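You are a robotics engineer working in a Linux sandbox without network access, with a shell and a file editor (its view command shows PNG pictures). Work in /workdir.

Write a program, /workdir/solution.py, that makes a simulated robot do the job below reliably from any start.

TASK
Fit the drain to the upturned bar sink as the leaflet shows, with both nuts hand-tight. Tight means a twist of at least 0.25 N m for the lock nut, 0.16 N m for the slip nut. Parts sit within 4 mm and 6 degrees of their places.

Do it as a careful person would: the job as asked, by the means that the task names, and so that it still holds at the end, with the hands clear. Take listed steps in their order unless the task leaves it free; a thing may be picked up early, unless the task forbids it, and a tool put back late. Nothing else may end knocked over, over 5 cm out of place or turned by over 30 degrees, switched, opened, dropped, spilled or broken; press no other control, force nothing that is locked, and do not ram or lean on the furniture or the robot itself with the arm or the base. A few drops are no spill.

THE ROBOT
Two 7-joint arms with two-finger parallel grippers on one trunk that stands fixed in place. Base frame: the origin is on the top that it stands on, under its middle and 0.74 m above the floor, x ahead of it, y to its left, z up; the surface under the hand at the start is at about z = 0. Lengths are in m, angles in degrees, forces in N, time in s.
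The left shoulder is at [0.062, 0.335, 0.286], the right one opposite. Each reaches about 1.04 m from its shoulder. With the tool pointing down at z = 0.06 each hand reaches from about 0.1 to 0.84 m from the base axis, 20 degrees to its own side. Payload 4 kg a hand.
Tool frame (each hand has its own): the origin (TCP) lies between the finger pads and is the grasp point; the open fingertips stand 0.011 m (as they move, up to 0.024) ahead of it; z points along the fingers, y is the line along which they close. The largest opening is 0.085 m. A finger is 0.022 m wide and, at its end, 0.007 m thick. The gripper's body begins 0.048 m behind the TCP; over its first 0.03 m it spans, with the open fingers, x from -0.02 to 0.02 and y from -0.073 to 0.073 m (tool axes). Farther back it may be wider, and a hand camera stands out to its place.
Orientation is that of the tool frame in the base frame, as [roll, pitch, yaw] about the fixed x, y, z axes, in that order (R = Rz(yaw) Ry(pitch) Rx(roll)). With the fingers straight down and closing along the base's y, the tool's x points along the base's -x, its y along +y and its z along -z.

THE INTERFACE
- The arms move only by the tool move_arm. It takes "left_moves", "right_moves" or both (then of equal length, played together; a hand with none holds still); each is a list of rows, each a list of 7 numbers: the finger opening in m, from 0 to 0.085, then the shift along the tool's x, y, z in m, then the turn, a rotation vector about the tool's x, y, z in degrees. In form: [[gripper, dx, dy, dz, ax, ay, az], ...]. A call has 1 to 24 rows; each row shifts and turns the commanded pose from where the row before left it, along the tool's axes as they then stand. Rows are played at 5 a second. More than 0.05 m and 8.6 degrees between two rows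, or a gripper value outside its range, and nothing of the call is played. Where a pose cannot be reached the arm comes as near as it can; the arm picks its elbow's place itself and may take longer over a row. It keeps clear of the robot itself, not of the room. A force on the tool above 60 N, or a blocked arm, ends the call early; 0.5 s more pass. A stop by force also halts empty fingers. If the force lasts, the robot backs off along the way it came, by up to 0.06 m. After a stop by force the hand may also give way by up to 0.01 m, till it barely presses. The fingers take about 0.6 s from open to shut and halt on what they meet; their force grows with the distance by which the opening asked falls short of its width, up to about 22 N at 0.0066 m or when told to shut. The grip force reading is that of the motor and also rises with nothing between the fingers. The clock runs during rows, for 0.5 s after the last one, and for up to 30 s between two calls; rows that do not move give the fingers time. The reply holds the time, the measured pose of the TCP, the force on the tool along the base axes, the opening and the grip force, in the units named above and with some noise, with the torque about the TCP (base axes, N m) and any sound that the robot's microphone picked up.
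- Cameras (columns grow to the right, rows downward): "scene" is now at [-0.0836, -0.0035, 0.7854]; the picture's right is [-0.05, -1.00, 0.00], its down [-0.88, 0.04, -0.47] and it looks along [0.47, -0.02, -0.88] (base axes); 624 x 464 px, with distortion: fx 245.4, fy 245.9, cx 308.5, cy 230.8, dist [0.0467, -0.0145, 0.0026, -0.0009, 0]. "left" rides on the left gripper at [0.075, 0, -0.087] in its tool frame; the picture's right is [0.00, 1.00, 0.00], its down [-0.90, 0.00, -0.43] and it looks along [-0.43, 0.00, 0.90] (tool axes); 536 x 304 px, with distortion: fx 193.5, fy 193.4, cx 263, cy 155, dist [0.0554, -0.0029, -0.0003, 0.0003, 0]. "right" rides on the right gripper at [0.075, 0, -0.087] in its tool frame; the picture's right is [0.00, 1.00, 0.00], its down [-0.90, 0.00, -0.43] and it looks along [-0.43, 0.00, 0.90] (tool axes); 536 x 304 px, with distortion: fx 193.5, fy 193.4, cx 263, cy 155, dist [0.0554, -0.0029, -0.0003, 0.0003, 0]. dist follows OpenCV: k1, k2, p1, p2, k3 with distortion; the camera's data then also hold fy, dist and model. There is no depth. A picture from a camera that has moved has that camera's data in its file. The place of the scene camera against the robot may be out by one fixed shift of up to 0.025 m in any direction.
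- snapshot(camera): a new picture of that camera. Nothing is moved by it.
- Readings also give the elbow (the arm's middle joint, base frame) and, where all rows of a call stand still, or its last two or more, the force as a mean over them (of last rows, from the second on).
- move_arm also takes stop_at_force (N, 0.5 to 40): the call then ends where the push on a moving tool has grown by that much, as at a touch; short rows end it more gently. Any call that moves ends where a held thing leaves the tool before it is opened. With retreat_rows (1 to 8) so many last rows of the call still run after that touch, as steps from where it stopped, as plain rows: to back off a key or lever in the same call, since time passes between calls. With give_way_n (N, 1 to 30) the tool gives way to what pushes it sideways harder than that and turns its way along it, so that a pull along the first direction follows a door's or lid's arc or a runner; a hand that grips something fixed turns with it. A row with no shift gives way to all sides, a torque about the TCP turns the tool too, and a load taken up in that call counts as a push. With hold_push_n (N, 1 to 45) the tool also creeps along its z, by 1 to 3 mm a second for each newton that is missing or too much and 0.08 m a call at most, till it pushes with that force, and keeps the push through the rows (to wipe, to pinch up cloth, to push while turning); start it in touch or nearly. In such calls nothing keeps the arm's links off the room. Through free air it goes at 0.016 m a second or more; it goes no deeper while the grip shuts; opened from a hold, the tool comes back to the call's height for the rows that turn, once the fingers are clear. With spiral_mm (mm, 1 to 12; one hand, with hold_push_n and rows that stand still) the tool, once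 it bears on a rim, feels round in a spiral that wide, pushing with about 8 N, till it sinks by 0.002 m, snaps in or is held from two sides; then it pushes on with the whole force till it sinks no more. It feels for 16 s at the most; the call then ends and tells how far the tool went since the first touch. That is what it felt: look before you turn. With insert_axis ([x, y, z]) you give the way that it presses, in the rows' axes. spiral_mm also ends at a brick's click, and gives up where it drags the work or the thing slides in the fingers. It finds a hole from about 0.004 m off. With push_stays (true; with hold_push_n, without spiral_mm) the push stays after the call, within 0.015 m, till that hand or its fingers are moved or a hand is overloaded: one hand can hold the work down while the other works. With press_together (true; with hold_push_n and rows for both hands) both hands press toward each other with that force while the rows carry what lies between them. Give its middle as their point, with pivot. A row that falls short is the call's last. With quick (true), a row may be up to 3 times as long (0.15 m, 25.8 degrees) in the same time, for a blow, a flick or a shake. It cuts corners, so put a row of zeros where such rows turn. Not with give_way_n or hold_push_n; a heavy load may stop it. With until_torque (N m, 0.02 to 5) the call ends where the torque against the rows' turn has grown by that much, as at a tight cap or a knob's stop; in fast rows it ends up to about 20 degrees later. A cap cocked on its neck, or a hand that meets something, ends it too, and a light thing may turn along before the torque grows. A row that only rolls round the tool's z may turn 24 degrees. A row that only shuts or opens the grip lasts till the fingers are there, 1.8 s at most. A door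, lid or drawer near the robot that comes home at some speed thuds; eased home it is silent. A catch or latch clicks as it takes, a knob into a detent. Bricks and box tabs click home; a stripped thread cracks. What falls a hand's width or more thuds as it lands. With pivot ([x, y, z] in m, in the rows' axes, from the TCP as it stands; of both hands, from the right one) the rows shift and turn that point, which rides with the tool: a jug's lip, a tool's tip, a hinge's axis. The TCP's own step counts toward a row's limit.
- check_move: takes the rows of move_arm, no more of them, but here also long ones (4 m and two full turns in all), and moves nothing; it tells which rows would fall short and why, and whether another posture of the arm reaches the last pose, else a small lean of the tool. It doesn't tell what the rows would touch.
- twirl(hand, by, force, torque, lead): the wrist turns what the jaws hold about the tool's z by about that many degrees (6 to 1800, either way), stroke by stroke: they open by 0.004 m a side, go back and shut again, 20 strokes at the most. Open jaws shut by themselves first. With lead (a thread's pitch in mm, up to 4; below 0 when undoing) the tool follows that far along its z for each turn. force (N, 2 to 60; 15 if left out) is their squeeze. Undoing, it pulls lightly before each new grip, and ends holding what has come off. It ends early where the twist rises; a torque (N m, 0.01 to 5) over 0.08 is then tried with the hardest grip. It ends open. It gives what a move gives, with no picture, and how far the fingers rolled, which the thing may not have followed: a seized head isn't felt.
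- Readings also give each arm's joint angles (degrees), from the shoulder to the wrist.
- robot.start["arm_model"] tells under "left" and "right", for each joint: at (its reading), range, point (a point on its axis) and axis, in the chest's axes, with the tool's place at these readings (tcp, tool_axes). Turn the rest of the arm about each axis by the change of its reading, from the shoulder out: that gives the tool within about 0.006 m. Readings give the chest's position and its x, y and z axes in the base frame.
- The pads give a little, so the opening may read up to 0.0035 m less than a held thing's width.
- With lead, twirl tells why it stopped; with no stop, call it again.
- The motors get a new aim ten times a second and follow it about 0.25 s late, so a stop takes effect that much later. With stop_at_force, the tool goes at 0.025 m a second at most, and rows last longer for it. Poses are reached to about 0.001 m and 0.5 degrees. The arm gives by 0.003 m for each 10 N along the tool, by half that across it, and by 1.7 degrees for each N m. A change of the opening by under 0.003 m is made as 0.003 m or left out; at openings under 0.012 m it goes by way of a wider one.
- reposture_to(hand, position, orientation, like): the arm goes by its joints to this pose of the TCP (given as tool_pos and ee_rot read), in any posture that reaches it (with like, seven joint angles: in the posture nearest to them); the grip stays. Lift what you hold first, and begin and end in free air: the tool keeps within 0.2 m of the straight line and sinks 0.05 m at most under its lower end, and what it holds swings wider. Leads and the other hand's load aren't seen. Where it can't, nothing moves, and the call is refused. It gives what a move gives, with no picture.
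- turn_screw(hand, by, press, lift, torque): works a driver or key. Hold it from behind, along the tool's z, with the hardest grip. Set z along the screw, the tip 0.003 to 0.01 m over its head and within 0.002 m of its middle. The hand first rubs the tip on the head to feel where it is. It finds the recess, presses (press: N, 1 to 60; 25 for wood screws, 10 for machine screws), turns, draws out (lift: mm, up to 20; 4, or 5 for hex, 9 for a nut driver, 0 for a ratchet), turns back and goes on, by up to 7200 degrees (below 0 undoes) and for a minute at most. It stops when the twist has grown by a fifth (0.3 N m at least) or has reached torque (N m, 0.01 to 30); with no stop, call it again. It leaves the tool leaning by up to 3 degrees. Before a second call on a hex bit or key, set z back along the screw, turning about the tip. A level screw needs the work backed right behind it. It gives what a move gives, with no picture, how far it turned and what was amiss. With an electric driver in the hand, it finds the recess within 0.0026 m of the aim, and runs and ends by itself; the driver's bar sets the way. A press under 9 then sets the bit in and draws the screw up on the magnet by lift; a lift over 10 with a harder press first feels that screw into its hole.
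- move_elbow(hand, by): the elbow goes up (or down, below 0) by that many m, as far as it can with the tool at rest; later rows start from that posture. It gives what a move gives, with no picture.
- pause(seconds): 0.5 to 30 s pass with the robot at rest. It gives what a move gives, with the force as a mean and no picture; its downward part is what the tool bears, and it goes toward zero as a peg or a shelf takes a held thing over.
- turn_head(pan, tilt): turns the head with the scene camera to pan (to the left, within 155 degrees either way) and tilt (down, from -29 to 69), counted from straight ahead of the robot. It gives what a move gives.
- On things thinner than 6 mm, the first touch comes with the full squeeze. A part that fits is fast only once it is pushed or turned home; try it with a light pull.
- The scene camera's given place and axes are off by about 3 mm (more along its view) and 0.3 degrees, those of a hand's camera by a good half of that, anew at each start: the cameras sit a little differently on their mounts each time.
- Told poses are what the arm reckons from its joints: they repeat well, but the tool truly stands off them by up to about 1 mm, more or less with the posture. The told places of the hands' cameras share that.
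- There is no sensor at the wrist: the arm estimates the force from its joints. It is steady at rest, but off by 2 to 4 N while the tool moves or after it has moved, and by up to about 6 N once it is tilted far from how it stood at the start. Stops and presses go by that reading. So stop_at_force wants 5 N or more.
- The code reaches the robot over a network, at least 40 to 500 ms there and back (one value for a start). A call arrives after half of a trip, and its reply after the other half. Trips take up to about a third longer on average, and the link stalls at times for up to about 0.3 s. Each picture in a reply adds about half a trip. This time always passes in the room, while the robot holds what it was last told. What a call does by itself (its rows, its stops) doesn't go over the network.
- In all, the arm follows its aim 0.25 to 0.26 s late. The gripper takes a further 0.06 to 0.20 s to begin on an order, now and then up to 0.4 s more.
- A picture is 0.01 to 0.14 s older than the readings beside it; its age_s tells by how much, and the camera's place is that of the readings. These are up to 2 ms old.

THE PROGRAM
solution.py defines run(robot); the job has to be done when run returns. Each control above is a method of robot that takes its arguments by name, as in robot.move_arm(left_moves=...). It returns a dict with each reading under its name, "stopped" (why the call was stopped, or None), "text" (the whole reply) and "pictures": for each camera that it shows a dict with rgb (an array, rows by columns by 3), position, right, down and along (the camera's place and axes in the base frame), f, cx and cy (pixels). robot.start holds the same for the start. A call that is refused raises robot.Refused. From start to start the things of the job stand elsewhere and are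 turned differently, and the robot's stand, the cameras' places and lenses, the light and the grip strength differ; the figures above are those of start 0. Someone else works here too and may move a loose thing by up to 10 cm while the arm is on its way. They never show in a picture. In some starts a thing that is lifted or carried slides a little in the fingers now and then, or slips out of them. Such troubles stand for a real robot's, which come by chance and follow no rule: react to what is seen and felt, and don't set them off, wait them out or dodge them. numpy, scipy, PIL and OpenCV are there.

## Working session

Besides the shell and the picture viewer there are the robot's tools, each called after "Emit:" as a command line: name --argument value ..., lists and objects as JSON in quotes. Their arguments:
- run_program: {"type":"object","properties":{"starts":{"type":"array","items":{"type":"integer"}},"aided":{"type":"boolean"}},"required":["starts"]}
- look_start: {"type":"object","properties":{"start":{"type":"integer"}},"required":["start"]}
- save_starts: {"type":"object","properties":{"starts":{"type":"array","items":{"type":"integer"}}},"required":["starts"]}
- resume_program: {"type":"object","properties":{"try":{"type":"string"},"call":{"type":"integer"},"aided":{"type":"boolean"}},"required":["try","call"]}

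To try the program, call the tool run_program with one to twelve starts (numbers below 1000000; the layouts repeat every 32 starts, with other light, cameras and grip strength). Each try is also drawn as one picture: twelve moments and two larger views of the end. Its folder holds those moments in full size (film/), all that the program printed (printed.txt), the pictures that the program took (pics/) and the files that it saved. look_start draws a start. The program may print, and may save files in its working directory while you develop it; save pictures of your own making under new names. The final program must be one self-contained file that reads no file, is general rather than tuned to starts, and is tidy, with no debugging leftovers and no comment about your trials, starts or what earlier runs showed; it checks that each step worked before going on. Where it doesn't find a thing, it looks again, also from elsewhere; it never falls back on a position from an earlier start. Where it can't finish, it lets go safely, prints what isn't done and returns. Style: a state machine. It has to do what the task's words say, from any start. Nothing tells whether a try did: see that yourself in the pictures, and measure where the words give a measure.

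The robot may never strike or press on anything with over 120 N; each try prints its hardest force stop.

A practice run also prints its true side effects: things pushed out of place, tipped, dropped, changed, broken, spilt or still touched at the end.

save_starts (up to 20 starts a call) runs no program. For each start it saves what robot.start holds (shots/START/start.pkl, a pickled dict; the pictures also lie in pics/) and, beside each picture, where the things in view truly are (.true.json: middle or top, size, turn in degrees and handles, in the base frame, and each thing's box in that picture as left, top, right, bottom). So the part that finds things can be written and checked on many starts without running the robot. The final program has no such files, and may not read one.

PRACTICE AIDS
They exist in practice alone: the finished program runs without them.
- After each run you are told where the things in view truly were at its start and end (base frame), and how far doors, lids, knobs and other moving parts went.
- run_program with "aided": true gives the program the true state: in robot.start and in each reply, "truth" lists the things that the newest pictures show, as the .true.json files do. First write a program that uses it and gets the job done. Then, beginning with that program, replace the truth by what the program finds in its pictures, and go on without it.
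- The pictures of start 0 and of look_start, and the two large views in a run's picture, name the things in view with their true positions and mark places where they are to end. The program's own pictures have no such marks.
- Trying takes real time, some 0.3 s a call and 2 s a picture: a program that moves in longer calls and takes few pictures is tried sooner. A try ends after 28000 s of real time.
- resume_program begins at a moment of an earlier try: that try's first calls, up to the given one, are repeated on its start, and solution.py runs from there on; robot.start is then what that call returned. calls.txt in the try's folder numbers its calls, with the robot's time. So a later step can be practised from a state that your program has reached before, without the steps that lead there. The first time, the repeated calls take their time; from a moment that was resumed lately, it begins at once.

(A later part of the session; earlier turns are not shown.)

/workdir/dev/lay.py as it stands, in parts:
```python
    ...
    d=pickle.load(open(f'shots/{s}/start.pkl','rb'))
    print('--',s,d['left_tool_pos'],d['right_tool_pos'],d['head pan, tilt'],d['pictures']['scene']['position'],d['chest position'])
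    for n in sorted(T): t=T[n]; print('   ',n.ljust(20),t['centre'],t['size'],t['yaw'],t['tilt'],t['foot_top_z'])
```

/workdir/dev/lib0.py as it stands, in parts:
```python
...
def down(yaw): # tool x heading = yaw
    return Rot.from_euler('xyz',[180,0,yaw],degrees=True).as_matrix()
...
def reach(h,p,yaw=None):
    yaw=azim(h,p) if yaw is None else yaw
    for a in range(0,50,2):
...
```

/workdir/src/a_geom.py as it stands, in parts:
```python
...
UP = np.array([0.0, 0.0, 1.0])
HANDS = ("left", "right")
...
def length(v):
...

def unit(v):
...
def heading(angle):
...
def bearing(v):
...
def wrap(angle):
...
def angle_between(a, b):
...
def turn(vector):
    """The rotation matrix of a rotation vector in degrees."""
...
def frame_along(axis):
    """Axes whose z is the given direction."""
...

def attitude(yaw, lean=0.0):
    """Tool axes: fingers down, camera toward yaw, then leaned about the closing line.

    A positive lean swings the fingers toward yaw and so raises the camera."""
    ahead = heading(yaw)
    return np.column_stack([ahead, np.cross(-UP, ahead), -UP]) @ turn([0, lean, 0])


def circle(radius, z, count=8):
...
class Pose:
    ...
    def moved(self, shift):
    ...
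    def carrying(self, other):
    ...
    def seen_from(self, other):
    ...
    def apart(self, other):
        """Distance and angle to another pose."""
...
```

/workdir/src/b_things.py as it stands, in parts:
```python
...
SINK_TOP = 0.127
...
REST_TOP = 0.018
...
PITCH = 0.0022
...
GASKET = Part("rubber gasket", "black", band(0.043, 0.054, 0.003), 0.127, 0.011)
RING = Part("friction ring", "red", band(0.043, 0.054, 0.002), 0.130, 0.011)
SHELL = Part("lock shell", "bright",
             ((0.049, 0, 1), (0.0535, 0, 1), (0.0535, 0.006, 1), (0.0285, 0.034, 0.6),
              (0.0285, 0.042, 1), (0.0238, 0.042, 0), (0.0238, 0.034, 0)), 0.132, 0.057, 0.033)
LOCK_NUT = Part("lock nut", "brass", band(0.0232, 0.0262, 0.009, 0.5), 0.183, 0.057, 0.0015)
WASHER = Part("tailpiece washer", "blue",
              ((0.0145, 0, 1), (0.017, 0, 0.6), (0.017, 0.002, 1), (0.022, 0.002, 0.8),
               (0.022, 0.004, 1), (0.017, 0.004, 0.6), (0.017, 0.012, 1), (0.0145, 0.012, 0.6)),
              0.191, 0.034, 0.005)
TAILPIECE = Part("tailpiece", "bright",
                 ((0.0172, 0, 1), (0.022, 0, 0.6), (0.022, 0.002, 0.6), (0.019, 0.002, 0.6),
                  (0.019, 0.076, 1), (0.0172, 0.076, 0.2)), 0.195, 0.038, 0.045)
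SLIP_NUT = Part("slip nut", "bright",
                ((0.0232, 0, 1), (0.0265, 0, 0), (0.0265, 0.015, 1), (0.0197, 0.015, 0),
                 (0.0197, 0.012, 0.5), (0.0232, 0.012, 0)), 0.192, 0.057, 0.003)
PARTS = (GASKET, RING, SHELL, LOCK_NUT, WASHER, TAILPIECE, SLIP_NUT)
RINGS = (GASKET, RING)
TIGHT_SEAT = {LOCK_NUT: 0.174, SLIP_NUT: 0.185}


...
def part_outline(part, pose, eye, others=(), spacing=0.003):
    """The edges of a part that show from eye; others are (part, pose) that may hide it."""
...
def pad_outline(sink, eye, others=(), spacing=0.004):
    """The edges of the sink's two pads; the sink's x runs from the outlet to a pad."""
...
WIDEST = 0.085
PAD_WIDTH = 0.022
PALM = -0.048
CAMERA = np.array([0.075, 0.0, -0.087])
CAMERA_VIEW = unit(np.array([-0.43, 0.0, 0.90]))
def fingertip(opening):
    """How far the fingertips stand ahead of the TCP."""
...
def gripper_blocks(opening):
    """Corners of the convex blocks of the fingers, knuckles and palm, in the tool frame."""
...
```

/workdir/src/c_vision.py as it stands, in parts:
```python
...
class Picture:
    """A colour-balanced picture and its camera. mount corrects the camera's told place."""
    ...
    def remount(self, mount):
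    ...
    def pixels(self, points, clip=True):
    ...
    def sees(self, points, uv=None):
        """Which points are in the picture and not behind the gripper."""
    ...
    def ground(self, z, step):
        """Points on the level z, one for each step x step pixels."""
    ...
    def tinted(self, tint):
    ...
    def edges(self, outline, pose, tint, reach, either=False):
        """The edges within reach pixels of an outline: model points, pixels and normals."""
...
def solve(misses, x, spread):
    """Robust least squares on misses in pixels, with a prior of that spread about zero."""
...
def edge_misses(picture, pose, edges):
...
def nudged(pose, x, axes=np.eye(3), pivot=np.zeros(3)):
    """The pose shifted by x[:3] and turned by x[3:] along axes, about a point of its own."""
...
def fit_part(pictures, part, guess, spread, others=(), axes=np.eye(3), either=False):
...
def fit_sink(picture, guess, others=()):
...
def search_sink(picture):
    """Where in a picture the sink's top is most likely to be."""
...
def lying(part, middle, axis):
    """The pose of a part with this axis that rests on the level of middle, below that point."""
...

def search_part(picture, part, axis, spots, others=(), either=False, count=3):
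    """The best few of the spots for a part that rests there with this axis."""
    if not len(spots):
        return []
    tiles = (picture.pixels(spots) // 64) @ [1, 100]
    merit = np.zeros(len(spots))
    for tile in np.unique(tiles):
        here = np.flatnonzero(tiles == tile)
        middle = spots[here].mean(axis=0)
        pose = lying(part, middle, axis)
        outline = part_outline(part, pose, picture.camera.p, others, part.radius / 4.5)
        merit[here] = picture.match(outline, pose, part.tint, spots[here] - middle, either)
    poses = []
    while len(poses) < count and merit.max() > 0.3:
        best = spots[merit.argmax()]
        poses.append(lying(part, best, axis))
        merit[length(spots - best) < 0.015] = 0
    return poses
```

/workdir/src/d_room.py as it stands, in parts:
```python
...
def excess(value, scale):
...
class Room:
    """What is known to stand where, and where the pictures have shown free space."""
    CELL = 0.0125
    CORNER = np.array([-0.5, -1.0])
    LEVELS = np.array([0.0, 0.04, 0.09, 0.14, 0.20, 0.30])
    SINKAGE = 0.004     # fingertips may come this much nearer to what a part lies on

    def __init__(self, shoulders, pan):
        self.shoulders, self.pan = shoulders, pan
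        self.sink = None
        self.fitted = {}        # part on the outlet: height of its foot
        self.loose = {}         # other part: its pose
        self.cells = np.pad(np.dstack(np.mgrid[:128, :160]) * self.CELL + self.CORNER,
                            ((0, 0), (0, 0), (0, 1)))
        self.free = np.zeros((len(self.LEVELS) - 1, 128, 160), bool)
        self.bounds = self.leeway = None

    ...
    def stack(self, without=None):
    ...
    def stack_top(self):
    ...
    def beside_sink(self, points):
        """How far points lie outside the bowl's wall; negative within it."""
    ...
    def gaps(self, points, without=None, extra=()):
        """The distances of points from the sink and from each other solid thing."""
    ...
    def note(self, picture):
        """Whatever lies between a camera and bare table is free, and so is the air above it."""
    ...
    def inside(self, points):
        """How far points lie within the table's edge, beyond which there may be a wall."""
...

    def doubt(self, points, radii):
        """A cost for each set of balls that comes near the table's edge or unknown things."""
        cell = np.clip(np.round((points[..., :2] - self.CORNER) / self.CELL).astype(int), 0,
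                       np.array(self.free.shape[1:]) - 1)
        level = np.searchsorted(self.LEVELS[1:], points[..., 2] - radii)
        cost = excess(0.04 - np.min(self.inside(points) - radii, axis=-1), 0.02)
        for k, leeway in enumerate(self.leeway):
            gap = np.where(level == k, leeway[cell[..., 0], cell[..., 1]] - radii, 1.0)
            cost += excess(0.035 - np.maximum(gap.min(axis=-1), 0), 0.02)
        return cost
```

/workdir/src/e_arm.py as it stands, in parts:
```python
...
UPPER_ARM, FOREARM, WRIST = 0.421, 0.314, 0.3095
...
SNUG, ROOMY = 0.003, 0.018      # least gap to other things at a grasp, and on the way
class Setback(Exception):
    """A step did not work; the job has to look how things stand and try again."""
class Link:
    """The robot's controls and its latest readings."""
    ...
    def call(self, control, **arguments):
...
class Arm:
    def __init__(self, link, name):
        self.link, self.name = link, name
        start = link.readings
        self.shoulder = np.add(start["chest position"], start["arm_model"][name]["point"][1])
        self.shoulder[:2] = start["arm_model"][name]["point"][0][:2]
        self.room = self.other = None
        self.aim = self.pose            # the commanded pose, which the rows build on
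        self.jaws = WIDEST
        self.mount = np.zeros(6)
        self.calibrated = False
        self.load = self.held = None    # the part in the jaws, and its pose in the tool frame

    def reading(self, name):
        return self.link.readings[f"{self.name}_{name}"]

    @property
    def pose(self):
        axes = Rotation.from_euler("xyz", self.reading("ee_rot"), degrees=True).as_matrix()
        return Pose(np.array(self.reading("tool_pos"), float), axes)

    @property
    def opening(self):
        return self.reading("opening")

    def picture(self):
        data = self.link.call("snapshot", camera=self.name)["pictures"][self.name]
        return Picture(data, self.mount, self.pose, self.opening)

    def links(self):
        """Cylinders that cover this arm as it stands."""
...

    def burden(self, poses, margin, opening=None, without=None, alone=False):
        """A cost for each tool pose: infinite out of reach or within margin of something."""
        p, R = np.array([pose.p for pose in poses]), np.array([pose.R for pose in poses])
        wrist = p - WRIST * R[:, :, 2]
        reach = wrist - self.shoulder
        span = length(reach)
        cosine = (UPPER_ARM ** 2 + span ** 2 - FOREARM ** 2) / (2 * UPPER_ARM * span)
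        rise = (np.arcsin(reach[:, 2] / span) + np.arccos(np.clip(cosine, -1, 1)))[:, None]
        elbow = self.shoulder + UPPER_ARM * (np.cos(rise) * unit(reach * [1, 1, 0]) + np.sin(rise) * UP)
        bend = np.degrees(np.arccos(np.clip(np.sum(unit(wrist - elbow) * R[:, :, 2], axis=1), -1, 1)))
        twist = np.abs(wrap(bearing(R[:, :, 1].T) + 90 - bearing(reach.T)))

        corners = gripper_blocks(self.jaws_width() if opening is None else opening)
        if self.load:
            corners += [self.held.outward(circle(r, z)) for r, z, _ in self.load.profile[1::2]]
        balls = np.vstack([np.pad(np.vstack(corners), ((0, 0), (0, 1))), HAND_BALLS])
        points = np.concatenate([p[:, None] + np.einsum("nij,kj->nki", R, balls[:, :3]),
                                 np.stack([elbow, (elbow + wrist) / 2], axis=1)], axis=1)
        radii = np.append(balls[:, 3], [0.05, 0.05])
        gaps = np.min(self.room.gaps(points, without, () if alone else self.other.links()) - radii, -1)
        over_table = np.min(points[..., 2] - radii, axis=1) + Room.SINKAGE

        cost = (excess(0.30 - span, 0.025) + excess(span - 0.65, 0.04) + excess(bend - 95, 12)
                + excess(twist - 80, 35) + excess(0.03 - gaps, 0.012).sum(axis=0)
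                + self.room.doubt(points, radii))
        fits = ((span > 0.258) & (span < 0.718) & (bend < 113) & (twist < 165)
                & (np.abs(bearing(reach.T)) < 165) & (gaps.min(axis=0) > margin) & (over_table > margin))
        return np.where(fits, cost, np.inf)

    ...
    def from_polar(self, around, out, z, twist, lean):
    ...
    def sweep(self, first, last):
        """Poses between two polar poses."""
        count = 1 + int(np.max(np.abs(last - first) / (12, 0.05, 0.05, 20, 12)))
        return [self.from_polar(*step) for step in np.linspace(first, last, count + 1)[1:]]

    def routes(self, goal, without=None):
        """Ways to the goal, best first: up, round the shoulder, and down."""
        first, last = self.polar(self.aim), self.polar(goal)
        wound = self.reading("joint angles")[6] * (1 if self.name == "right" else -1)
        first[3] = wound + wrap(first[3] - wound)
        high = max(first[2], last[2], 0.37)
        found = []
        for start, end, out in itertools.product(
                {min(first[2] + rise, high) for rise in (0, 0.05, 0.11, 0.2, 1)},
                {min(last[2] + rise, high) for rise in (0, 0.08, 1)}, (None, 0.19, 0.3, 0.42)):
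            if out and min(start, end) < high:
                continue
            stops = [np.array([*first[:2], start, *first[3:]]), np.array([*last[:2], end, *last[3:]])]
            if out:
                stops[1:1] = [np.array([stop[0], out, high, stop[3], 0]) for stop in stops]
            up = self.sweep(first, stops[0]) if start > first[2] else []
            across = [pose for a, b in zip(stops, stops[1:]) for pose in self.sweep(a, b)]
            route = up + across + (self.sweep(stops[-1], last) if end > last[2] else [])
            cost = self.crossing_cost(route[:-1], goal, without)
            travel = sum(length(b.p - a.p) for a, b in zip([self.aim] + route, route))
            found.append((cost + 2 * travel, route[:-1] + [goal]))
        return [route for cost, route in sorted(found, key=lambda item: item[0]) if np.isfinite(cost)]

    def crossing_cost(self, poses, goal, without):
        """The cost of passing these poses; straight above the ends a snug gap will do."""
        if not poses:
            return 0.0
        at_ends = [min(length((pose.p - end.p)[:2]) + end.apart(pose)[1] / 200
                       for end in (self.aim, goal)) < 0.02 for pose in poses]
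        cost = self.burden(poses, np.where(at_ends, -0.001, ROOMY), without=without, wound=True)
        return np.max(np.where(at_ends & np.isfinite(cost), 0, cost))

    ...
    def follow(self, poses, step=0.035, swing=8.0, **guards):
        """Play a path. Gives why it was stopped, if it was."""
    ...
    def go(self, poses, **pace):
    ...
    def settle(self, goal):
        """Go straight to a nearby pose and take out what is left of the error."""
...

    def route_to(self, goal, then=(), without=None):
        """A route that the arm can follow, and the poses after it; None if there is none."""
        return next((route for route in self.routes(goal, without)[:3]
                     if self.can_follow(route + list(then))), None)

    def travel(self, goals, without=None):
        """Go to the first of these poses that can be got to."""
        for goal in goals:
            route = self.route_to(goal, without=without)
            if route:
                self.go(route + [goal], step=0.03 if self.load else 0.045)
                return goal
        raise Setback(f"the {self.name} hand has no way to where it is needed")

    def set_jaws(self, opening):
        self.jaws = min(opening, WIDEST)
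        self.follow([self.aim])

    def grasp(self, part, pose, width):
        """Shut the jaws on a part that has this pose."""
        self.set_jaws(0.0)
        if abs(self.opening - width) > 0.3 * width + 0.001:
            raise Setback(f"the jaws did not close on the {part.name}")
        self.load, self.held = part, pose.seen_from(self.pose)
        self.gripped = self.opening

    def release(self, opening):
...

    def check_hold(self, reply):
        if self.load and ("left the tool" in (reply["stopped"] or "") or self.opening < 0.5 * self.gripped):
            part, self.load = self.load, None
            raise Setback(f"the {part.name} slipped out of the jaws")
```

```bash
cd /workdir && python3 - <<'E'
import re
s=open('src/e_arm.py').read()
s=s.replace('''        self.load = self.held = None    # the part in the jaws, and its pose in the tool frame

''','''        self.load = self.held = None    # the part in the jaws, and its pose in the tool frame
        self.gripped = 0.0              # the opening at which the jaws closed on it

''')
s=s.replace('''    def picture(self):
        data''','''    @property
    def slant(self):
        """The lean of the tool at which the held part stands upright."""
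        return np.degrees(np.arctan2(self.held.axis[0], -self.held.axis[2]))

    def picture(self):
        data''')
s=s.replace('''    def burden(self, poses, margin, opening=None, without=None, alone=False):
        """A cost for each tool pose: infinite out of reach or within margin of something."""''',
'''    def burden(self, poses, margin, opening=None, without=None, alone=False, passing=False):
        """A cost for each tool pose: infinite out of reach or within margin of something.

        The part named by without is no obstacle, nor, with alone, the other arm."""''')
s=s.replace('''        twist = np.abs(wrap(bearing(R[:, :, 1].T) + 90 - bearing(reach.T)))
''','''        twist = np.abs(wrap(bearing(R[:, :, 1].T) + 90 - bearing(reach.T))) * (not passing)
''')
s=s.replace('''                + excess(twist - 80, 35) + excess''','''                + excess(30 - bend, 10) + excess(twist - 80, 35) + excess''')
s=s.replace("(twist < 165)","(twist < 150)")
s=s.replace("without=without, wound=True)","without=without, passing=True)")
s=s.replace("/ (12, 0.05, 0.05, 20, 12)))","/ (7, 0.03, 0.04, 15, 10)))")
s=s.replace('''            travel = sum(''','''            if min(start, end) == high and not out:
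                cost = min(cost, 1000)
            travel = sum(''')
s=s.replace('''    def travel(self, goals, without=None):
        """Go to the first of these poses that can be got to."""
        for goal in goals:
            route = self.route_to(goal, without=without)
''','''    def travel(self, goals, onward=lambda goal: (), without=None):
        """Go to the first of these poses that can be got to, and be gone on from."""
        for goal in goals:
            route = self.route_to(goal, onward(goal), without)
''')
s=s.replace('''    def set_jaws(self, opening):''','''    def feel_toward(self, goal, force=8.0, step=0.005):
        """Go slowly toward a pose. Tells whether something was touched on the way."""
        stopped = self.follow([goal], step=step, stop_at_force=force)
        if stopped and "force" not in stopped:
            raise Setback(f"the {self.name} arm was stopped: {stopped}")
        return bool(stopped)

    def rise(self, by):
        self.go([self.aim.moved(max(by, 0) * UP)], step=0.02)

    def set_jaws(self, opening):''')
s=s.replace('''        self.load, self.held = part, pose.seen_from(self.pose)
        self.gripped = self.opening
''','''        held = pose.seen_from(self.pose)
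        middle = held.outward(part.height / 2 * UP)
        middle[1] = np.sign(middle[1]) * WALL if part in RINGS else 0.0
        axis = unit(held.axis * [1, 0, 1])
        self.held = Pose(middle - part.height / 2 * axis, frame_along(axis))
        self.load, self.gripped = part, self.opening
''')
s=s.replace('''        self.load = self.held = None
        self.set_jaws(opening)

    def check_hold''','''        self.load = None
        self.set_jaws(opening)

    def check_hold''')
s=s.replace('''            part, self.load = self.load, None
''','''            part, self.load = self.load, None
            self.room.last_seen[part] = self.pose.outward(self.held.p)
''')
open('src/e_arm.py','w').write(s)

s=open('src/b_things.py').read()
s=s.replace('''RINGS = (GASKET, RING)
''','''RINGS = (GASKET, RING)
WALL = 0.0485       # from the middle of a ring to the middle of its wall
''')
open('src/b_things.py','w').write(s)

s=open('src/d_room.py').read()
s=s.replace('''        self.loose = {}         # other part: its pose
''','''        self.loose = {}         # other part: its pose
        self.last_seen = {}     # part: where to begin looking for it
''')
s=s.replace('''    def doubt(self''','''    def clearings(self, near):
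        """Spots of bare table with room all round, nearest first."""
        spots = self.cells[::3, ::3][(self.free[0] & (self.leeway[0] > 0.08))[::3, ::3]]
        spots = spots[(self.gaps(spots).min(axis=0) > 0.09) & (self.inside(spots) > 0.12)]
        return spots[np.argsort(length(spots - near))]

    def doubt(self''')
open('src/d_room.py','w').write(s)

s=open('src/a_geom.py').read()
s=s.replace('''def attitude(''','''def tipped_to(axis):
    """The least rotation that takes the vertical to this direction."""
    return turn(unit(np.cross(UP, axis)) * angle_between(UP, axis))


def grid(reach, step, axes):
    """Shifts along two axes, within reach."""
    steps = np.arange(-round(reach / step), round(reach / step) + 1) * step
    return np.array(list(itertools.product(steps, steps))) @ np.asarray(axes, float)


def attitude(''')
open('src/a_geom.py','w').write(s)
E
cat > src/f_eyes.py <<'E'
# ---------------------------------------------------------------------------- finding things

LEVEL = np.eye(3)[:2]
CLOSE_MATCH, FAR_MATCH = 0.6, 0.4       # least match in a hand's picture and in the scene's


def locate_sink(room, picture, held=()):
    """Update the sink's pose from a picture. Tells whether its pads show there."""
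    others = room.stack() + list(held) if room.sink else []
    for guess in (room.sink, None):
        if guess is None:
            guess, others = search_sink(picture), list(held)
        shifts = grid(0.036, 0.0015, LEVEL)
        merit = picture.match(pad_outline(guess, picture.camera.p, others), guess, "dark", shifts)
        pose, match = fit_sink(picture, guess.moved(shifts[merit.argmax()]), others)
        if match > 0.65:
            room.sink = pose
            return True
    return False


def calibrate(room, views):
    """The mount's error that makes the pads in (picture, edges) from several sides agree."""
    def misses(x):
        sink = nudged(room.sink, np.array([x[6], x[7], 0, 0, 0, x[8]]))
        for picture, _ in views:
            picture.remount(x[:6])
        return np.concatenate([edge_misses(picture, sink, edges) for picture, edges in views])

    x = solve(misses, np.zeros(9), np.array([0.002, 0.002, 0.003, 0.2, 0.2, 0.2, 0.02, 0.02, 5]))
    room.sink = nudged(room.sink, np.array([x[6], x[7], 0, 0, 0, x[8]]))
    return x[:6]


def supports(room, picture, part, near, reach, propped):
    """Sets of spots in a picture on which a part might rest."""
    levels = [0.0, SINK_TOP] + [REST_TOP] * (part in RINGS or propped)
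    if propped:
        levels += list(np.arange(SINK_TOP + 0.02, room.stack_top() + 0.01, 0.02))
    for z in levels:
        spots = picture.ground(z, 3 if propped else 2)
        if near is not None:
            spots = spots[length((spots - near)[:, :2]) < reach]
        from_outlet = length((spots - room.sink.p)[:, :2])
        if z > SINK_TOP:
            yield spots[from_outlet < 0.03 + part.radius / 2]
        elif z == SINK_TOP:
            yield spots[room.beside_sink(spots) < 0]
        else:
            keep = (room.beside_sink(spots) > 0) & (length(spots[:, :2]) > 0.05)
            for other, pose in room.loose.items():
                if other is not part and other not in RINGS:
                    keep &= length((spots - pose.p)[:, :2]) > other.radius
            yield spots[keep & (room.inside(spots) > -0.1)]


def postures(part):
    """Sets of axes with which a part might rest, the likely ones first."""
    yield [UP], False
    if part in (WASHER, TAILPIECE, SLIP_NUT, SHELL):
        yield [-UP] + [heading(a) for a in range(0, 360, 15)] * (part is TAILPIECE), False
    tilts = (12, 25, 40) if part in RINGS + (SHELL,) else (18, 40, 65, 90)
    yield [UP] + [turn(tilt * heading(a)) @ UP for tilt in tilts for a in range(0, 360, 30)], True


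def fit_resting(room, picture, part, guess):
    """Fit a part near a guess; unless it is clearly propped up, it rests flat on its support."""
    others = room.stack(without=part)
    on_sink = guess.p[2] > SINK_TOP - 0.03
    pose, match = fit_part([picture], part, guess, (0.01, 0.01, 1e-6, 1e-3, 1e-3, 8), others,
                           either=on_sink)
    if picture.hand is not None:
        loose, better = fit_part([picture], part, pose, (0.005, 0.005, 0.005, 8, 8, 8), others,
                                 either=on_sink)
        if better > match + 0.08:
            pose, match = loose, better
    if part in RINGS + (LOCK_NUT,) and pose.axis[2] < 0:
        pose = pose.carrying(Pose(part.height * UP, turn([180, 0, 0])))
    return match, pose


def sight(room, picture, part, near=None, reach=0.15, effort=1, shun=()):
    """The pose of a part in a picture, or None. More effort tries less likely postures."""
    best = (0.0, None)
    for stage, (axes, propped) in enumerate(itertools.islice(postures(part), effort)):
        if stage == 2 and best[0] > 0.78:
            break
        guesses = []
        for spots in supports(room, picture, part, near, reach, propped):
            for place in shun:
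                spots = spots[length((spots - place)[:, :2]) > 0.035]
            for axis in axes:
                guesses += search_part(picture, part, axis, spots, room.stack(without=part))
        for _, guess in sorted(guesses, key=lambda item: -item[0])[:4 + 3 * stage]:
            match, pose = fit_resting(room, picture, part, guess)
            if match - 0.03 * stage > best[0]:
                best = (match - 0.03 * stage, pose)
    return best[1] if best[0] > (FAR_MATCH if picture.hand is None else CLOSE_MATCH) else None


def fit_held(picture, part, held):
    """Where a held part now is in the tool frame; it may have slid between the pads."""
    hand, starts = picture.hand, []
    shifts = grid(0.009, 0.001, hand.R.T[[0, 2]])
    for pitch in (0, -7, 7, -14, 14, -22, 22):
        guess = nudged(hand.carrying(held), np.array([0, 0, 0, 0, pitch, 0]), hand.R)
        merit = picture.match(part_outline(part, guess, picture.camera.p), guess, part.tint, shifts,
                              either=True) - 5 * length(shifts) - 0.004 * abs(pitch)
        starts.append((merit.max(), guess.moved(shifts[merit.argmax()])))
    fits = [fit_part([picture], part, start, (0.003, 1e-6, 0.002, 1e-3, 4, 1e-3), axes=hand.R,
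                     either=True) for _, start in sorted(starts, key=lambda item: -item[0])[:2]]
    pose, match = max(fits, key=lambda item: item[1])
    return pose.seen_from(hand) if match > 0.5 else held


def fit_seated(room, picture, part):
    """The height at which a part sits square on the outlet, or None if it does not."""
    lowest = TIGHT_SEAT.get(part, part.seat)
    pose, match = max((fit_part([picture], part, room.on_outlet(z), (0.002, 0.002, 0.002, 4, 4, 1e-3),
                                room.stack(without=part), either=True)
                       for z in np.arange(lowest, part.seat + 0.001, 0.0022)), key=lambda item: item[1])
    square = length((pose.p - room.sink.p)[:2]) < 0.003 and angle_between(pose.axis, UP) < 5
    return pose.p[2] if match > 0.5 and square and lowest - 0.003 < pose.p[2] < part.seat + 0.003 else None


def rib_bearing(picture, ring):
    """The bearing of the rest's ribs, which show through the ring that lies on them."""
    x, y = np.mgrid[-0.04:0.04:0.001, -0.04:0.04:0.001]
    level = ring.p + np.dstack([x, y, 0 * x])
    uv = picture.pixels(level).astype(np.float32)
    flat = cv2.remap(picture.tinted("light"), uv[..., 0], uv[..., 1], cv2.INTER_LINEAR)
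    along_x, along_y = np.gradient(cv2.GaussianBlur(flat, (0, 0), 1.0))
    slopes = (along_x + 1j * along_y)[(np.hypot(x, y) < 0.038) & picture.sees(level)]
    return np.degrees(np.angle(np.sum(slopes ** 2))) / 2 + 90


E
python3 - <<'E'
s=open('/workdir/src/c_vision.py').read()
s=s.replace('''def search_part(picture, part, axis, spots, others=(), either=False, count=3):
    """The best few of the spots for a part that rests there with this axis."""
    if not len(spots):
        return []
''','''def search_part(picture, part, axis, spots, others=(), count=3):
    """The best few of the spots for a part that rests there with this axis: match and pose."""
    if not len(spots):
        return []
    either = spots[0, 2] >= SINK_TOP - 0.001
''')
s=s.replace("poses.append(lying(part, best, axis))","poses.append((merit.max(), lying(part, best, axis)))")
open('/workdir/src/c_vision.py','w').write(s)
E
cat > src/g_job.py <<'E'
# ---------------------------------------------------------------------------- the job

YAWS = range(0, 360, 15)
LEANS = (0, 8, -8, 16, -16, 24, -24, 32, -32)
STANDOFF = 0.075            # from the last look at a part to the grasp
MOST_STEPS = 60             # states entered for one part before the job is given up
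LOCK_TORQUE, SLIP_TORQUE = 0.38, 0.45
STROKE, STROKE_LEAN, STROKE_OPENING = 100, 45, 0.072


def jaw_pose(base, yaw, lean, width, grip):
    """The tool pose that closes on the axis of base with the fingertips grip above it."""
    R, side, slope = attitude(yaw, lean), (1 if lean >= 0 else -1), np.radians(abs(lean))
    inset = min(PAD_WIDTH / 2 * np.cos(slope), 0.0022 / max(np.tan(slope), 1e-6))
    corner = grip * UP - side * inset * heading(yaw)
    return base.carrying(Pose(corner - R @ [-side * PAD_WIDTH / 2, 0, fingertip(width)], R))


def backed(pose, by):
    return pose.moved(-by * pose.axis)


def views(target, distance, leans, yaws=YAWS):
    """Tool poses whose camera looks at the target from that distance."""
    attitudes = [attitude(yaw, lean) for lean in leans for yaw in yaws]
    return [Pose(target - R @ (CAMERA + distance * CAMERA_VIEW), R) for R in attitudes]


def upright(pose):
    return pose.axis[2] > 0.7


def span(part, pose):
    """What the jaws close on when they take a part as it lies."""
    return part.width if upright(pose) or part is not WASHER else 2 * part.radius


def ring_grasps(part, pose, ribs):
    """Pinches of a ring's wall; on the rest they lie between the ribs."""
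    on_rest = abs(pose.p[2] - REST_TOP) < 0.006
    spokes = [ribs + a + b for a in (0, 180) for b in (0, -8, 8)] if on_rest else YAWS
    frame = Pose(pose.p, tipped_to(pose.axis))
    return [jaw_pose(Pose(frame.outward(WALL * heading(spoke)), frame.R), spoke + side, lean,
                     part.width, -0.004 if on_rest else 0.0)
            for spoke in spokes for side in (-90, 90) for lean in (LEANS if on_rest else (0, 4, -4))]


def round_grasps(part, pose):
    """Grasps across a part that stands, stands on its head or lies on its side."""
    yaws, leans, grip = YAWS, LEANS, part.grip
    if upright(pose):
        base = Pose(pose.p, tipped_to(pose.axis))
    elif pose.axis[2] < -0.7:
        base = Pose(pose.outward(part.height * UP), tipped_to(-pose.axis))
        leans, grip = (60, 50, 30, 0), 0.03 if part is TAILPIECE else 0.002
    else:
        middle = pose.outward(part.height / 2 * UP)
        base = Pose(middle, np.eye(3))
        yaws, leans, grip = bearing(pose.axis) + np.array([0, 180]), range(-50, 61, 10), -0.012
    return [jaw_pose(base, yaw, lean, span(part, pose), grip) for yaw in yaws for lean in leans]


class Job:
    """The state machine. Each state is a method that gives the next state."""

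    def __init__(self, robot):
        self.link = Link(robot)
        self.arms = [Arm(self.link, name) for name in HANDS]
        self.room = Room([arm.shoulder for arm in self.arms], robot.start["head pan, tilt"][0])
        for arm, other in zip(self.arms, self.arms[::-1]):
            arm.room, arm.other = self.room, other
        self.arm = self.arms[0]     # the arm at work
        self.tight = set()
        self.ribs = 0.0

    @property
    def undone(self):
        return [part for part in PARTS
                if part not in (self.tight if part in TIGHT_SEAT else self.room.fitted)]

    @property
    def part(self):
        return self.undone[0]

    def run(self):
        state, steps = self.survey, dict.fromkeys(PARTS, 0)
        while state:
            if self.undone and state != self.give_up:
                steps[self.part] += 1
                if steps[self.part] > MOST_STEPS:
                    state = self.give_up
            try:
                state = state()
            except Setback as setback:
                print(f"Setback: {setback}.")
                state = self.recover

    # ---- choosing an arm and a pose

    def choose(self, poses, extra=lambda arm: 0.0, arms=None, margin=ROOMY, **context):
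        """Take the arm that suits one of these poses best. Gives its best poses in order."""
        options = []
        for arm in arms or self.arms:
            cost = (arm.burden(poses, margin, alone=True, **context) + extra(arm)
                    + np.array([arm.aim.apart(pose)[1] for pose in poses]) / 300)
            order = [k for k in np.argsort(cost)[:8] if np.isfinite(cost[k])]
            if order:
                options.append((cost[order[0]] + 0.5 * (arm is not self.arm), arm, order))
        if not options:
            raise Setback("neither hand can get to where it is needed")
        _, self.arm, order = min(options, key=lambda option: option[0])
        self.park(self.arm.other, [poses[order[0]].p, poses[order[0]].outward(-WRIST * UP)])
        return [poses[k] for k in order]

    def park(self, arm, places=()):
        """Take an arm out of the way of the sink, and of the other arm's work at these places."""
        places = np.array([self.room.sink.p, *places])
        busy = np.vstack([np.linspace(arm.other.shoulder, place, 6) for place in places])[:, :2]

        def crowding(pose):
            wrist = pose.outward(-WRIST * UP)
            taken = np.vstack([np.linspace(arm.shoulder, wrist, 4), pose.p])[:, :2]
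            return excess(0.42 - length(taken[:, None] - busy).min(axis=1), 0.08).sum()

        poses = [arm.from_polar(around, out, 0.38, 0, 0)
                 for around in range(-135, 136, 15) for out in (0.17, 0.25)]
        cost = arm.burden(poses, ROOMY, alone=True) + [crowding(pose) for pose in poses]
        if arm.aim.p[2] < 0.35 or crowding(arm.aim) > cost.min() + 0.7:
            arm.travel([poses[k] for k in np.argsort(cost)[:5]])

    def look(self, target, distance, leans=(25, 10, 0), arms=None, yaws=YAWS):
        """A picture of the target from a hand's camera."""
        goals = self.choose(views(target, distance, leans, yaws), arms=arms, opening=WIDEST)
        if not self.arm.calibrated:
            self.calibrate()
        self.arm.travel(goals, opening=WIDEST)
        picture = self.arm.picture()
        self.room.note(picture)
        return picture

    def calibrate(self):
        """Look at the sink's pads from three sides, to learn how the hand's camera sits."""
        arm, room, seen = self.arm, self.room, []
        outward = bearing(room.sink.p - arm.shoulder)
        for side in (-80, 0, 80):
            poses = views(room.sink.p, max(0.24, room.stack_top() + 0.03), (25, 12, 0),
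                          outward + side + np.array([0, -20, 20]))
            cost = arm.burden(poses, ROOMY, WIDEST)
            if np.isfinite(cost.min()):
                arm.travel([poses[k] for k in np.argsort(cost)[:3]], opening=WIDEST)
                picture = arm.picture()
                room.note(picture)
                if locate_sink(room, picture):
                    outline = pad_outline(room.sink, picture.camera.p, room.stack(), 0.002)
                    seen.append((picture, picture.edges(outline, room.sink, "dark", 1.5)))
        if seen:
            arm.mount = calibrate(room, seen)
        arm.calibrated = True

    def scene_picture(self, pan=None):
        if pan is not None:
            self.link.call("turn_head", pan=float(np.clip(pan, -100, 100)), tilt=60.0)
            self.room.pan = self.link.readings["head pan, tilt"][0]
        return Picture(self.link.call("snapshot", camera="scene")["pictures"]["scene"], np.zeros(6))

    def note_parts(self, picture, parts):
        """Update where these parts are, as far as a picture shows them."""
        for part in parts:
            near = self.room.last_seen.get(part)
            if near is None or picture.sees(near + circle(part.radius, 0)).all():
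                pose = sight(self.room, picture, part, near, 0.05)
                if pose:
                    self.room.loose[part], self.room.last_seen[part] = pose, pose.p
        self.room.note(picture)

    def waiting(self):
        """The parts that are still to be fetched after the present one."""
        return [part for part in self.undone[1:] if part not in self.room.fitted]

    # ---- the states

    def survey(self):
        """Find the sink and the parts, with the arms out of the way."""
        pictures = itertools.chain((self.scene_picture(pan) for pan in (None, 0, -35, 35)),
                                   (arm.picture() for arm in self.arms))
        picture = next((p for p in pictures if locate_sink(self.room, p)), None)
        if picture is None:
            print("The sink is nowhere to be seen.")
            return self.give_up
        self.room.note(picture)
        for arm in sorted(self.arms, key=lambda arm: length(arm.aim.p - arm.shoulder)):
            self.park(arm)
        for picture in (picture, self.scene_picture()):
            self.room.note(picture)
            self.note_parts(picture, [part for part in PARTS if part not in self.room.loose])
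        return self.find

    def leads(self, part):
        """Places at which to look for a part, the likely ones first."""
        room, shun = self.room, []
        near = room.last_seen.get(part, room.sink.p)
        if part in room.last_seen:
            yield near
            shun.append(near)
        for pan in (None, bearing(near), bearing(near) - 45, bearing(near) + 45):
            for arm in self.arms:
                self.park(arm, [near])
            pose = sight(room, self.scene_picture(pan), part, effort=1 if pan is None else 2, shun=shun)
            if pose:
                yield pose.p
                shun.append(pose.p)
        places = room.cells[6::14, 6::14].reshape(-1, 3)
        places = places[(room.inside(places) > 0.03) & (room.beside_sink(places) > 0)]
        yield from [room.sink.p, *places[np.argsort(length(places - near))]]

    def find(self):
        """Get a close look at the next part."""
        part, room = self.part, self.room
        room.loose.pop(part, None)
        for lead in self.leads(part):
            over_sink = room.beside_sink(lead * [1, 1, 0]) < 0
            target = np.array([*lead[:2], min(lead[2], room.stack_top()) if over_sink else 0.0])
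            try:
                picture = self.look(target, 0.29)
            except Setback:
                continue
            if over_sink:
                locate_sink(room, picture)
            self.note_parts(picture, self.waiting())
            pose = (sight(room, picture, part, target, 0.25, effort=2)
                    or sight(room, picture, part, target, 0.18, effort=3))
            if pose:
                self.note_found(picture, pose)
                return self.pick
        print(f"The {part.name} is nowhere to be seen.")
        return self.give_up

    def note_found(self, picture, pose):
        self.room.loose[self.part], self.room.last_seen[self.part] = pose, pose.p
        if self.part in RINGS:
            self.ribs = rib_bearing(picture, pose)

    def grasps(self, opening):
        """Choose an arm for the present part. Gives grasps after which it reaches the outlet."""
        part, pose = self.part, self.room.loose[self.part]
        poses = ring_grasps(part, pose, self.ribs) if part in RINGS else round_grasps(part, pose)
        held = np.array([pose.axis @ grasp.R for grasp in poses])
        slants = np.round(np.degrees(np.arctan2(held[:, 0], -held[:, 2])))
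        above = self.room.on_outlet(self.room.stack_top() + 0.03)

        def extra(arm):
            cost = arm.burden([backed(grasp, STANDOFF) for grasp in poses], SNUG, opening, part, True)
            if not upright(pose):
                return cost / 3 + excess(np.abs(slants) - 45, 15)
            onward = {slant: arm.burden([jaw_pose(above, yaw, slant, part.width, part.grip)
                                         for yaw in YAWS], SNUG, opening, part, True).min()
                      for slant in set(slants)}
            return cost / 3 + excess(np.abs(slants), 18) + [onward[slant] for slant in slants]

        return self.choose(poses, extra, margin=SNUG, opening=opening, without=part)

    def pick(self):
        """Take the present part, after a last look from just behind the grasp."""
        part, room = self.part, self.room
        pose = room.loose[part]
        opening = 0.032 if part in RINGS else min(span(part, pose) + 0.022, WIDEST)
        goals = [backed(grasp, STANDOFF) for grasp in self.grasps(opening)]
        arm = self.arm
        if not arm.calibrated:
            self.calibrate()
        goal = arm.travel(goals, lambda goal: [backed(goal, -STANDOFF)], opening=WIDEST)
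        picture = arm.picture()
        self.note_parts(picture, self.waiting())
        match, seen = fit_resting(room, picture, part, pose)
        if match < 0.78:
            seen = sight(room, picture, part, pose.p, effort=3)
        if seen is None:
            return self.find
        self.note_found(picture, seen)
        if length(seen.p - pose.p) > 0.006 or angle_between(seen.axis, pose.axis) > 8:
            return self.pick
        grasp = backed(goal, -STANDOFF).moved(seen.p - pose.p)
        arm.jaws = opening
        arm.settle(backed(grasp, STANDOFF - 0.02))
        flat = part in RINGS and abs(seen.p[2] - REST_TOP) > 0.006
        if arm.feel_toward(backed(grasp, -0.003 * flat), force=7 if flat else 10):
            if length(arm.pose.p - grasp.p) > 0.005:
                arm.go([goal])
                raise Setback(f"the fingers met something on the way to the {part.name}")
            arm.rise(0.002)
        elif not flat:
            arm.settle(grasp)
        arm.grasp(part, seen, span(part, seen))
        del room.loose[part]
        on_outlet = length((seen.p - room.sink.p)[:2]) < 0.03 + part.radius
        arm.rise(room.stack_top() + 0.015 - seen.p[2] if on_outlet else 0.03)
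        return self.place if upright(seen) else self.stand_up

    def stand_up(self):
        self.put_down()
        return self.find

    def put_down(self):
        """Put the held part on a clear spot of the table, as nearly upright as the hand can."""
        arm, part, poses, costs = self.arm, self.arm.load, [], []
        leans = {np.clip(arm.slant, -most, most) for most in (75, 65, 57, 50, 40, 20)}
        for spot, lean, yaw, gap in itertools.product(
                self.room.clearings(arm.aim.p)[:24:3], leans, range(0, 360, 30), (0.002, 0.012)):
            R = attitude(yaw, lean)
            poses.append(Pose(lying(part, spot, R @ arm.held.axis).p + gap * UP - R @ arm.held.p, R))
            costs.append(abs(arm.slant - lean) / 2 + 100 * gap + 3 * length(spot - arm.aim.p))
        goals = self.choose(poses, lambda arm: np.array(costs), [arm], SNUG)
        above = arm.travel([goal.moved(0.04 * UP) for goal in goals], lambda goal: [goal.moved(-0.04 * UP)])
        arm.feel_toward(above.moved(-0.041 * UP), force=6)
        self.room.last_seen[part] = arm.pose.outward(arm.held.p)
        arm.release(arm.opening + 0.024)
        arm.go([backed(arm.aim, 0.04).moved(0.06 * UP)], step=0.015)

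    def over_outlet(self, yaw, z):
        """The tool pose that holds the part upright on the outlet's axis, its foot at z."""
        R = attitude(yaw, self.arm.slant)
        return Pose(self.room.on_outlet(z).p - R @ self.arm.held.p, R)

    def release_height(self, yaw):
        """How far down the held part can be taken before the hand would meet the drain."""
        part, level = self.part, self.over_outlet(yaw, 0.0)
        if part in RINGS:
            return 0.160 - level.outward([0, 0, fingertip(0.011)])[2]
        palm = level.outward([[-0.02, 0, PALM], [0.02, 0, PALM]])[:, 2].min()
        return max(part.seat, self.room.stack_top() + 0.005 - palm)

    def line_up(self, yaw, z):
        """Bring the held part over the outlet, as the hand's camera shows them both."""
        arm = self.arm
        for _ in range(4):
            picture = arm.picture()
            arm.held = fit_held(picture, self.part, arm.held)
            if not locate_sink(self.room, picture, [(self.part, arm.pose.carrying(arm.held))]):
                raise Setback("the sink does not show under the hand")
            goal = self.over_outlet(yaw, z)
            far, angle = arm.pose.apart(goal)
            arm.settle(goal)
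            if far < 0.003 and angle < 3:
                return

    def place(self):
        """Lower the held part onto the outlet and let it go."""
        arm, part = self.arm, self.part
        hover = self.room.stack_top() + 0.012
        goals = self.choose([self.over_outlet(yaw, hover + 0.02) for yaw in YAWS], arms=[arm], margin=SNUG)
        yaw = arm.travel(goals, lambda goal: [self.over_outlet(goal.yaw, self.release_height(goal.yaw))]).yaw
        self.line_up(yaw, hover + 0.02)
        for shift in [np.zeros(3), *circle(0.0012, 0, 4), *circle(0.0022, 0, 6)]:
            self.line_up(yaw, hover)
            lowest = self.release_height(yaw)
            arm.settle(self.over_outlet(yaw, hover - 0.005).moved(shift))
            press = 0.004 * (lowest == part.seat)
            arm.feel_toward(self.over_outlet(yaw, lowest - press).moved(shift), force=7, step=0.003)
            if arm.pose.outward(arm.held.p)[2] < lowest + 0.004:
                self.room.last_seen[part] = self.room.on_outlet(part.seat).p
                arm.release(0.017 if part in RINGS else arm.opening + 0.014)
                self.lift_clear(part.seat + part.height)
                return self.check
            arm.go([self.over_outlet(yaw, hover)], step=0.01)
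        print(f"The {part.name} does not go on as it is held.")
        return self.stand_up

    def lift_clear(self, top=0.0):
        tips = self.arm.aim.outward(np.vstack(gripper_blocks(self.arm.jaws)[:2]))[:, 2].min()
        self.arm.rise(max(self.room.stack_top(), top) + 0.025 - tips)

    def side_view(self, part):
        """A picture of a part's place on the outlet, from the side."""
        self.room.loose[part] = self.room.on_outlet(part.seat)
        try:
            picture = self.look(self.room.on_outlet(part.seat).p, 0.22, (-22, -12))
        finally:
            del self.room.loose[part]
        if not locate_sink(self.room, picture):
            raise Setback("the sink does not show from the side")
        return picture

    def check(self):
        """See whether the present part sits in its place, and whether the one before still does."""
        part, room = self.part, self.room
        room.fitted.pop(part, None)
        picture = self.side_view(part)
        z = fit_seated(room, picture, part)
        if z is not None:
            room.fitted[part] = float(np.clip(z, TIGHT_SEAT[part], part.seat)) if part in TIGHT_SEAT else part.seat
            return {LOCK_NUT: self.tighten_lock_nut, SLIP_NUT: self.tighten_slip_nut}.get(part, self.find)
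        print(f"The {part.name} is not in its place.")
        pose = sight(room, picture, part, room.sink.p, effort=3)
        if pose:
            self.note_found(picture, pose)
            return self.pick
        below = PARTS[PARTS.index(part) - 1]
        if below in (WASHER, TAILPIECE) and fit_seated(room, picture, below) is None:
            print(f"The {below.name} is no longer in its place.")
            del room.fitted[below]
        return self.find

    def tighten_lock_nut(self):
        """Run the lock nut down from above, a turn at a time, till it is tight."""
        room, tight = self.room, TIGHT_SEAT[LOCK_NUT]

        def grip_at(yaw, lift=0.0):
            z = max(room.fitted[LOCK_NUT] + 0.0028, tight + 0.0042)
            return jaw_pose(room.on_outlet(z + lift), yaw, 0, LOCK_NUT.width, 0)

        goals = self.choose([grip_at(yaw, 0.04) for yaw in YAWS], margin=SNUG, opening=0.075,
                            extra=lambda arm: [abs(wrap(yaw - bearing(room.sink.p - arm.shoulder))) / 40
                                               for yaw in YAWS])
        arm = self.arm
        yaw = arm.travel(goals, lambda goal: [grip_at(goal.yaw)], opening=0.075).yaw
        for _ in range(8):
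            if not locate_sink(room, arm.picture()):
                raise Setback("the sink does not show under the hand")
            arm.settle(grip_at(yaw, min(max(arm.pose.p[2] - grip_at(yaw).p[2], 0), 0.02)))
            if arm.feel_toward(grip_at(yaw), force=10):
                raise Setback("the fingers met something on the way to the lock nut")
            rolled, stopped = arm.twirl(360, LOCK_TORQUE)
            room.fitted[LOCK_NUT] = max(room.fitted[LOCK_NUT] - PITCH * rolled / 360, tight)
            if stopped:
                self.lift_clear()
                return self.confirm
        raise Setback("the lock nut does not come tight")

    def stroke_poses(self, first):
        base = self.room.on_outlet(max(self.room.fitted[SLIP_NUT] - 0.002, TIGHT_SEAT[SLIP_NUT]))
        return [jaw_pose(base, yaw, STROKE_LEAN, SLIP_NUT.width, 0.0025)
                for yaw in np.linspace(first, first - STROKE, 15)]

    def tighten_slip_nut(self):
        """Turn the slip nut by strokes from the side, as the tailpiece stands in the way above."""
        room, arcs = self.room, [self.stroke_poses(yaw) for yaw in YAWS]
        goals = self.choose(
            [backed(arc[0], 0.06) for arc in arcs], margin=SNUG, opening=STROKE_OPENING,
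            extra=lambda arm: [arm.burden(arc, 0.0, STROKE_OPENING, SLIP_NUT, True).max() for arc in arcs])
        arm = self.arm
        first = arm.travel(goals, lambda goal: self.stroke_poses(goal.yaw), opening=STROKE_OPENING).yaw
        stops = 0
        for _ in range(24):
            if not locate_sink(room, arm.picture()):
                raise Setback("the sink does not show under the hand")
            arc = self.stroke_poses(first)
            if length(arm.pose.p - arc[0].p) > 0.02:
                arm.settle(backed(arc[0], 0.05))
                if arm.feel_toward(arc[0], force=10):
                    raise Setback("the fingers met something on the way to the slip nut")
            arm.settle(arc[0])
            rolled, stopped = arm.stroke(arc, SLIP_NUT.width, SLIP_TORQUE)
            room.fitted[SLIP_NUT] = max(room.fitted[SLIP_NUT] - PITCH * rolled / 360, TIGHT_SEAT[SLIP_NUT])
            arm.set_jaws(STROKE_OPENING)
            stops = stops + 1 if stopped else 0
            if stops == 2:
                arm.go([backed(arm.aim, 0.06)], step=0.015)
                return self.confirm
            arm.go([pose for pose in arc[::-1] if wrap(pose.yaw - arm.aim.yaw) > -1] or arc[:1])
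        raise Setback("the slip nut does not come tight")

    def confirm(self):
        """A nut that takes the twist is tight only if it is also right down."""
        part, room = self.part, self.room
        z = fit_seated(room, self.side_view(part), part)
        if z is None or z > TIGHT_SEAT[part] + 0.002:
            print(f"The {part.name} is not right down.")
            return self.check
        room.fitted[part] = TIGHT_SEAT[part]
        self.tight.add(part)
        return self.find if self.undone else self.finish

    def recover(self):
        """Free the hand after a setback, and go on from how things stand."""
        arm, room = self.arm, self.room
        if room.sink is None or not room.last_seen:
            return self.survey
        if not self.undone:
            return None
        arm.aim = arm.pose
        at_drain = length((arm.aim.p - room.sink.p)[:2]) < 0.1
        if not arm.load:
            arm.jaws = min(max(arm.opening + 0.012, arm.jaws), WIDEST)
        if at_drain:
            self.lift_clear()
        elif arm.aim.p[2] < 0.1:
            arm.rise(0.06)
        if arm.load:
            return self.stand_up
        return self.check if at_drain or self.part in room.fitted else self.find

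    def finish(self):
        for arm in self.arms:
            self.park(arm)
        print("The drain is fitted and both nuts are tight.")

    def give_up(self):
        """Let go safely and say what is not done."""
        try:
            if self.arm.load:
                self.put_down()
            for arm in self.arms if self.room.bounds is not None else ():
                self.park(arm)
        except Setback as setback:
            print(f"Setback: {setback}.")
        for part in self.undone:
            print(f"Not done: the {part.name} is not {'tight' if part in self.room.fitted else 'fitted'}.")


def run(robot):
    Job(robot).run()
E
python3 - <<'E'
s=open('/workdir/src/e_arm.py').read()
s=s.replace('''    def travel(self, goals, onward=lambda goal: (), without=None):
        """Go to the first of these poses that can be got to, and be gone on from."""
        for goal in goals:
            route = self.route_to(goal, onward(goal), without)
''','''    def travel(self, goals, onward=lambda goal: (), opening=None):
        """Go to the first of these poses that can be got to, and be gone on from."""
        self.jaws = opening or self.jaws
        for goal in goals:
            route = self.route_to(goal, onward(goal))
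''')
s=s.replace('''    def route_to(self, goal, then=(), without=None):''','''    def route_to(self, goal, then=()):''')
s=s.replace("self.routes(goal, without)[:3]","self.routes(goal)[:3]").replace("def routes(self, goal, without=None):","def routes(self, goal):")
s=s.replace("self.crossing_cost(route[:-1], goal, without)","self.crossing_cost(route[:-1], goal)").replace("def crossing_cost(self, poses, goal, without):","def crossing_cost(self, poses, goal):").replace("without=without, passing=True)","passing=True)")
s=s.replace('''    def check_hold''','''    def twirl(self, by, torque):
        """Screw a nut on from above. Gives how far the fingers rolled and if the twist rose."""
        reply = self.link.call("twirl", hand=self.name, by=by, torque=torque, lead=1000 * PITCH)
        self.aim, self.jaws = self.pose, max(self.opening, 0.072)
        if reply["stopped"] and "twist" not in reply["stopped"]:
            raise Setback(f"the nut could not be turned: {reply['stopped']}")
        return reply["fingers rolled"], bool(reply["stopped"])

    def stroke(self, arc, width, torque):
        """Shut the jaws and swing along an arc. Gives the angle swung and if the twist rose."""
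        self.set_jaws(0.0)
        if abs(self.opening - width) > 0.008:
            raise Setback("the jaws did not close on the nut")
        stopped = self.follow(arc[1:], until_torque=torque)
        if stopped and "torque" not in stopped and "twist" not in stopped:
            raise Setback(f"the nut could not be turned: {stopped}")
        return abs(wrap(self.pose.yaw - arc[0].yaw)), bool(stopped)

    def check_hold''')
open('/workdir/src/e_arm.py','w').write(s)
E
grep -h "arc" runs/01[5-8]*/printed.txt | grep -v " $" | cut -c1-300 | head -5; grep -h ">> move_arm" runs/*/printed.txt | cut -c1-260 | sed 's/row [0-9]*/row N/' | sort | uniq -c
```

```text
      1    >> move_arm ["left hand out of reach, approached as far as the arm can: row N (row 1: the arm would meet the robot's body; short by 0.011 m and 0.0 degrees)"]
     14    >> move_arm ["stopped in row N (right hand): the force on the tool changed by as much as was asked; the commanded pose now lies on the row's line, as far along as the tool got"]
      5    >> move_arm ['heard: thud', 'stopped in row N (right hand): the held thing left the tool; the commanded pose is now the measured one']
      1    >> move_arm ['heard: thud']
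      1    >> move_arm ['left hand out of reach, approached as far as the arm can: row N (row 13: joint 6, 7 at its end (1 is at the shoulder); short by 0.021 m and 5.0 degrees)']
      1    >> move_arm ['left hand out of reach, approached as far as the arm can: row N (row 1: joint 4 at its end (1 is at the shoulder); short by 0.008 m and 0.0 degrees)']
      1    >> move_arm ['left hand out of reach, approached as far as the arm can: row N (row 1: joint 4 at its end (1 is at the shoulder); short by 0.013 m and 0.0 degrees)']
      1    >> move_arm ['left hand out of reach, approached as far as the arm can: row N (row 1: joint 4, 7 at its end (1 is at the shoulder); short by 0.009 m and 0.0 degrees)']
      1    >> move_arm ['left hand out of reach, approached as far as the arm can: row N (row 1: joint 4, 7 at its end (1 is at the shoulder); short by 0.018 m and 1.0 degrees)']
      1    >> move_arm ['left hand out of reach, approached as far as the arm can: row N (row 5: joint 4 at its end (1 is at the shoulder); short by 0.025 m and 0.0 degrees)']
      1    >> move_arm ['left hand out of reach, approached as far as the arm can: row N (row 5: joint 4, 7 at its end (1 is at the shoulder); short by 0.02 m and 0.0 degrees)']
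      3    >> move_arm ['stopped in row N (right hand): the held thing left the tool; the commanded pose is now the measured one']
```

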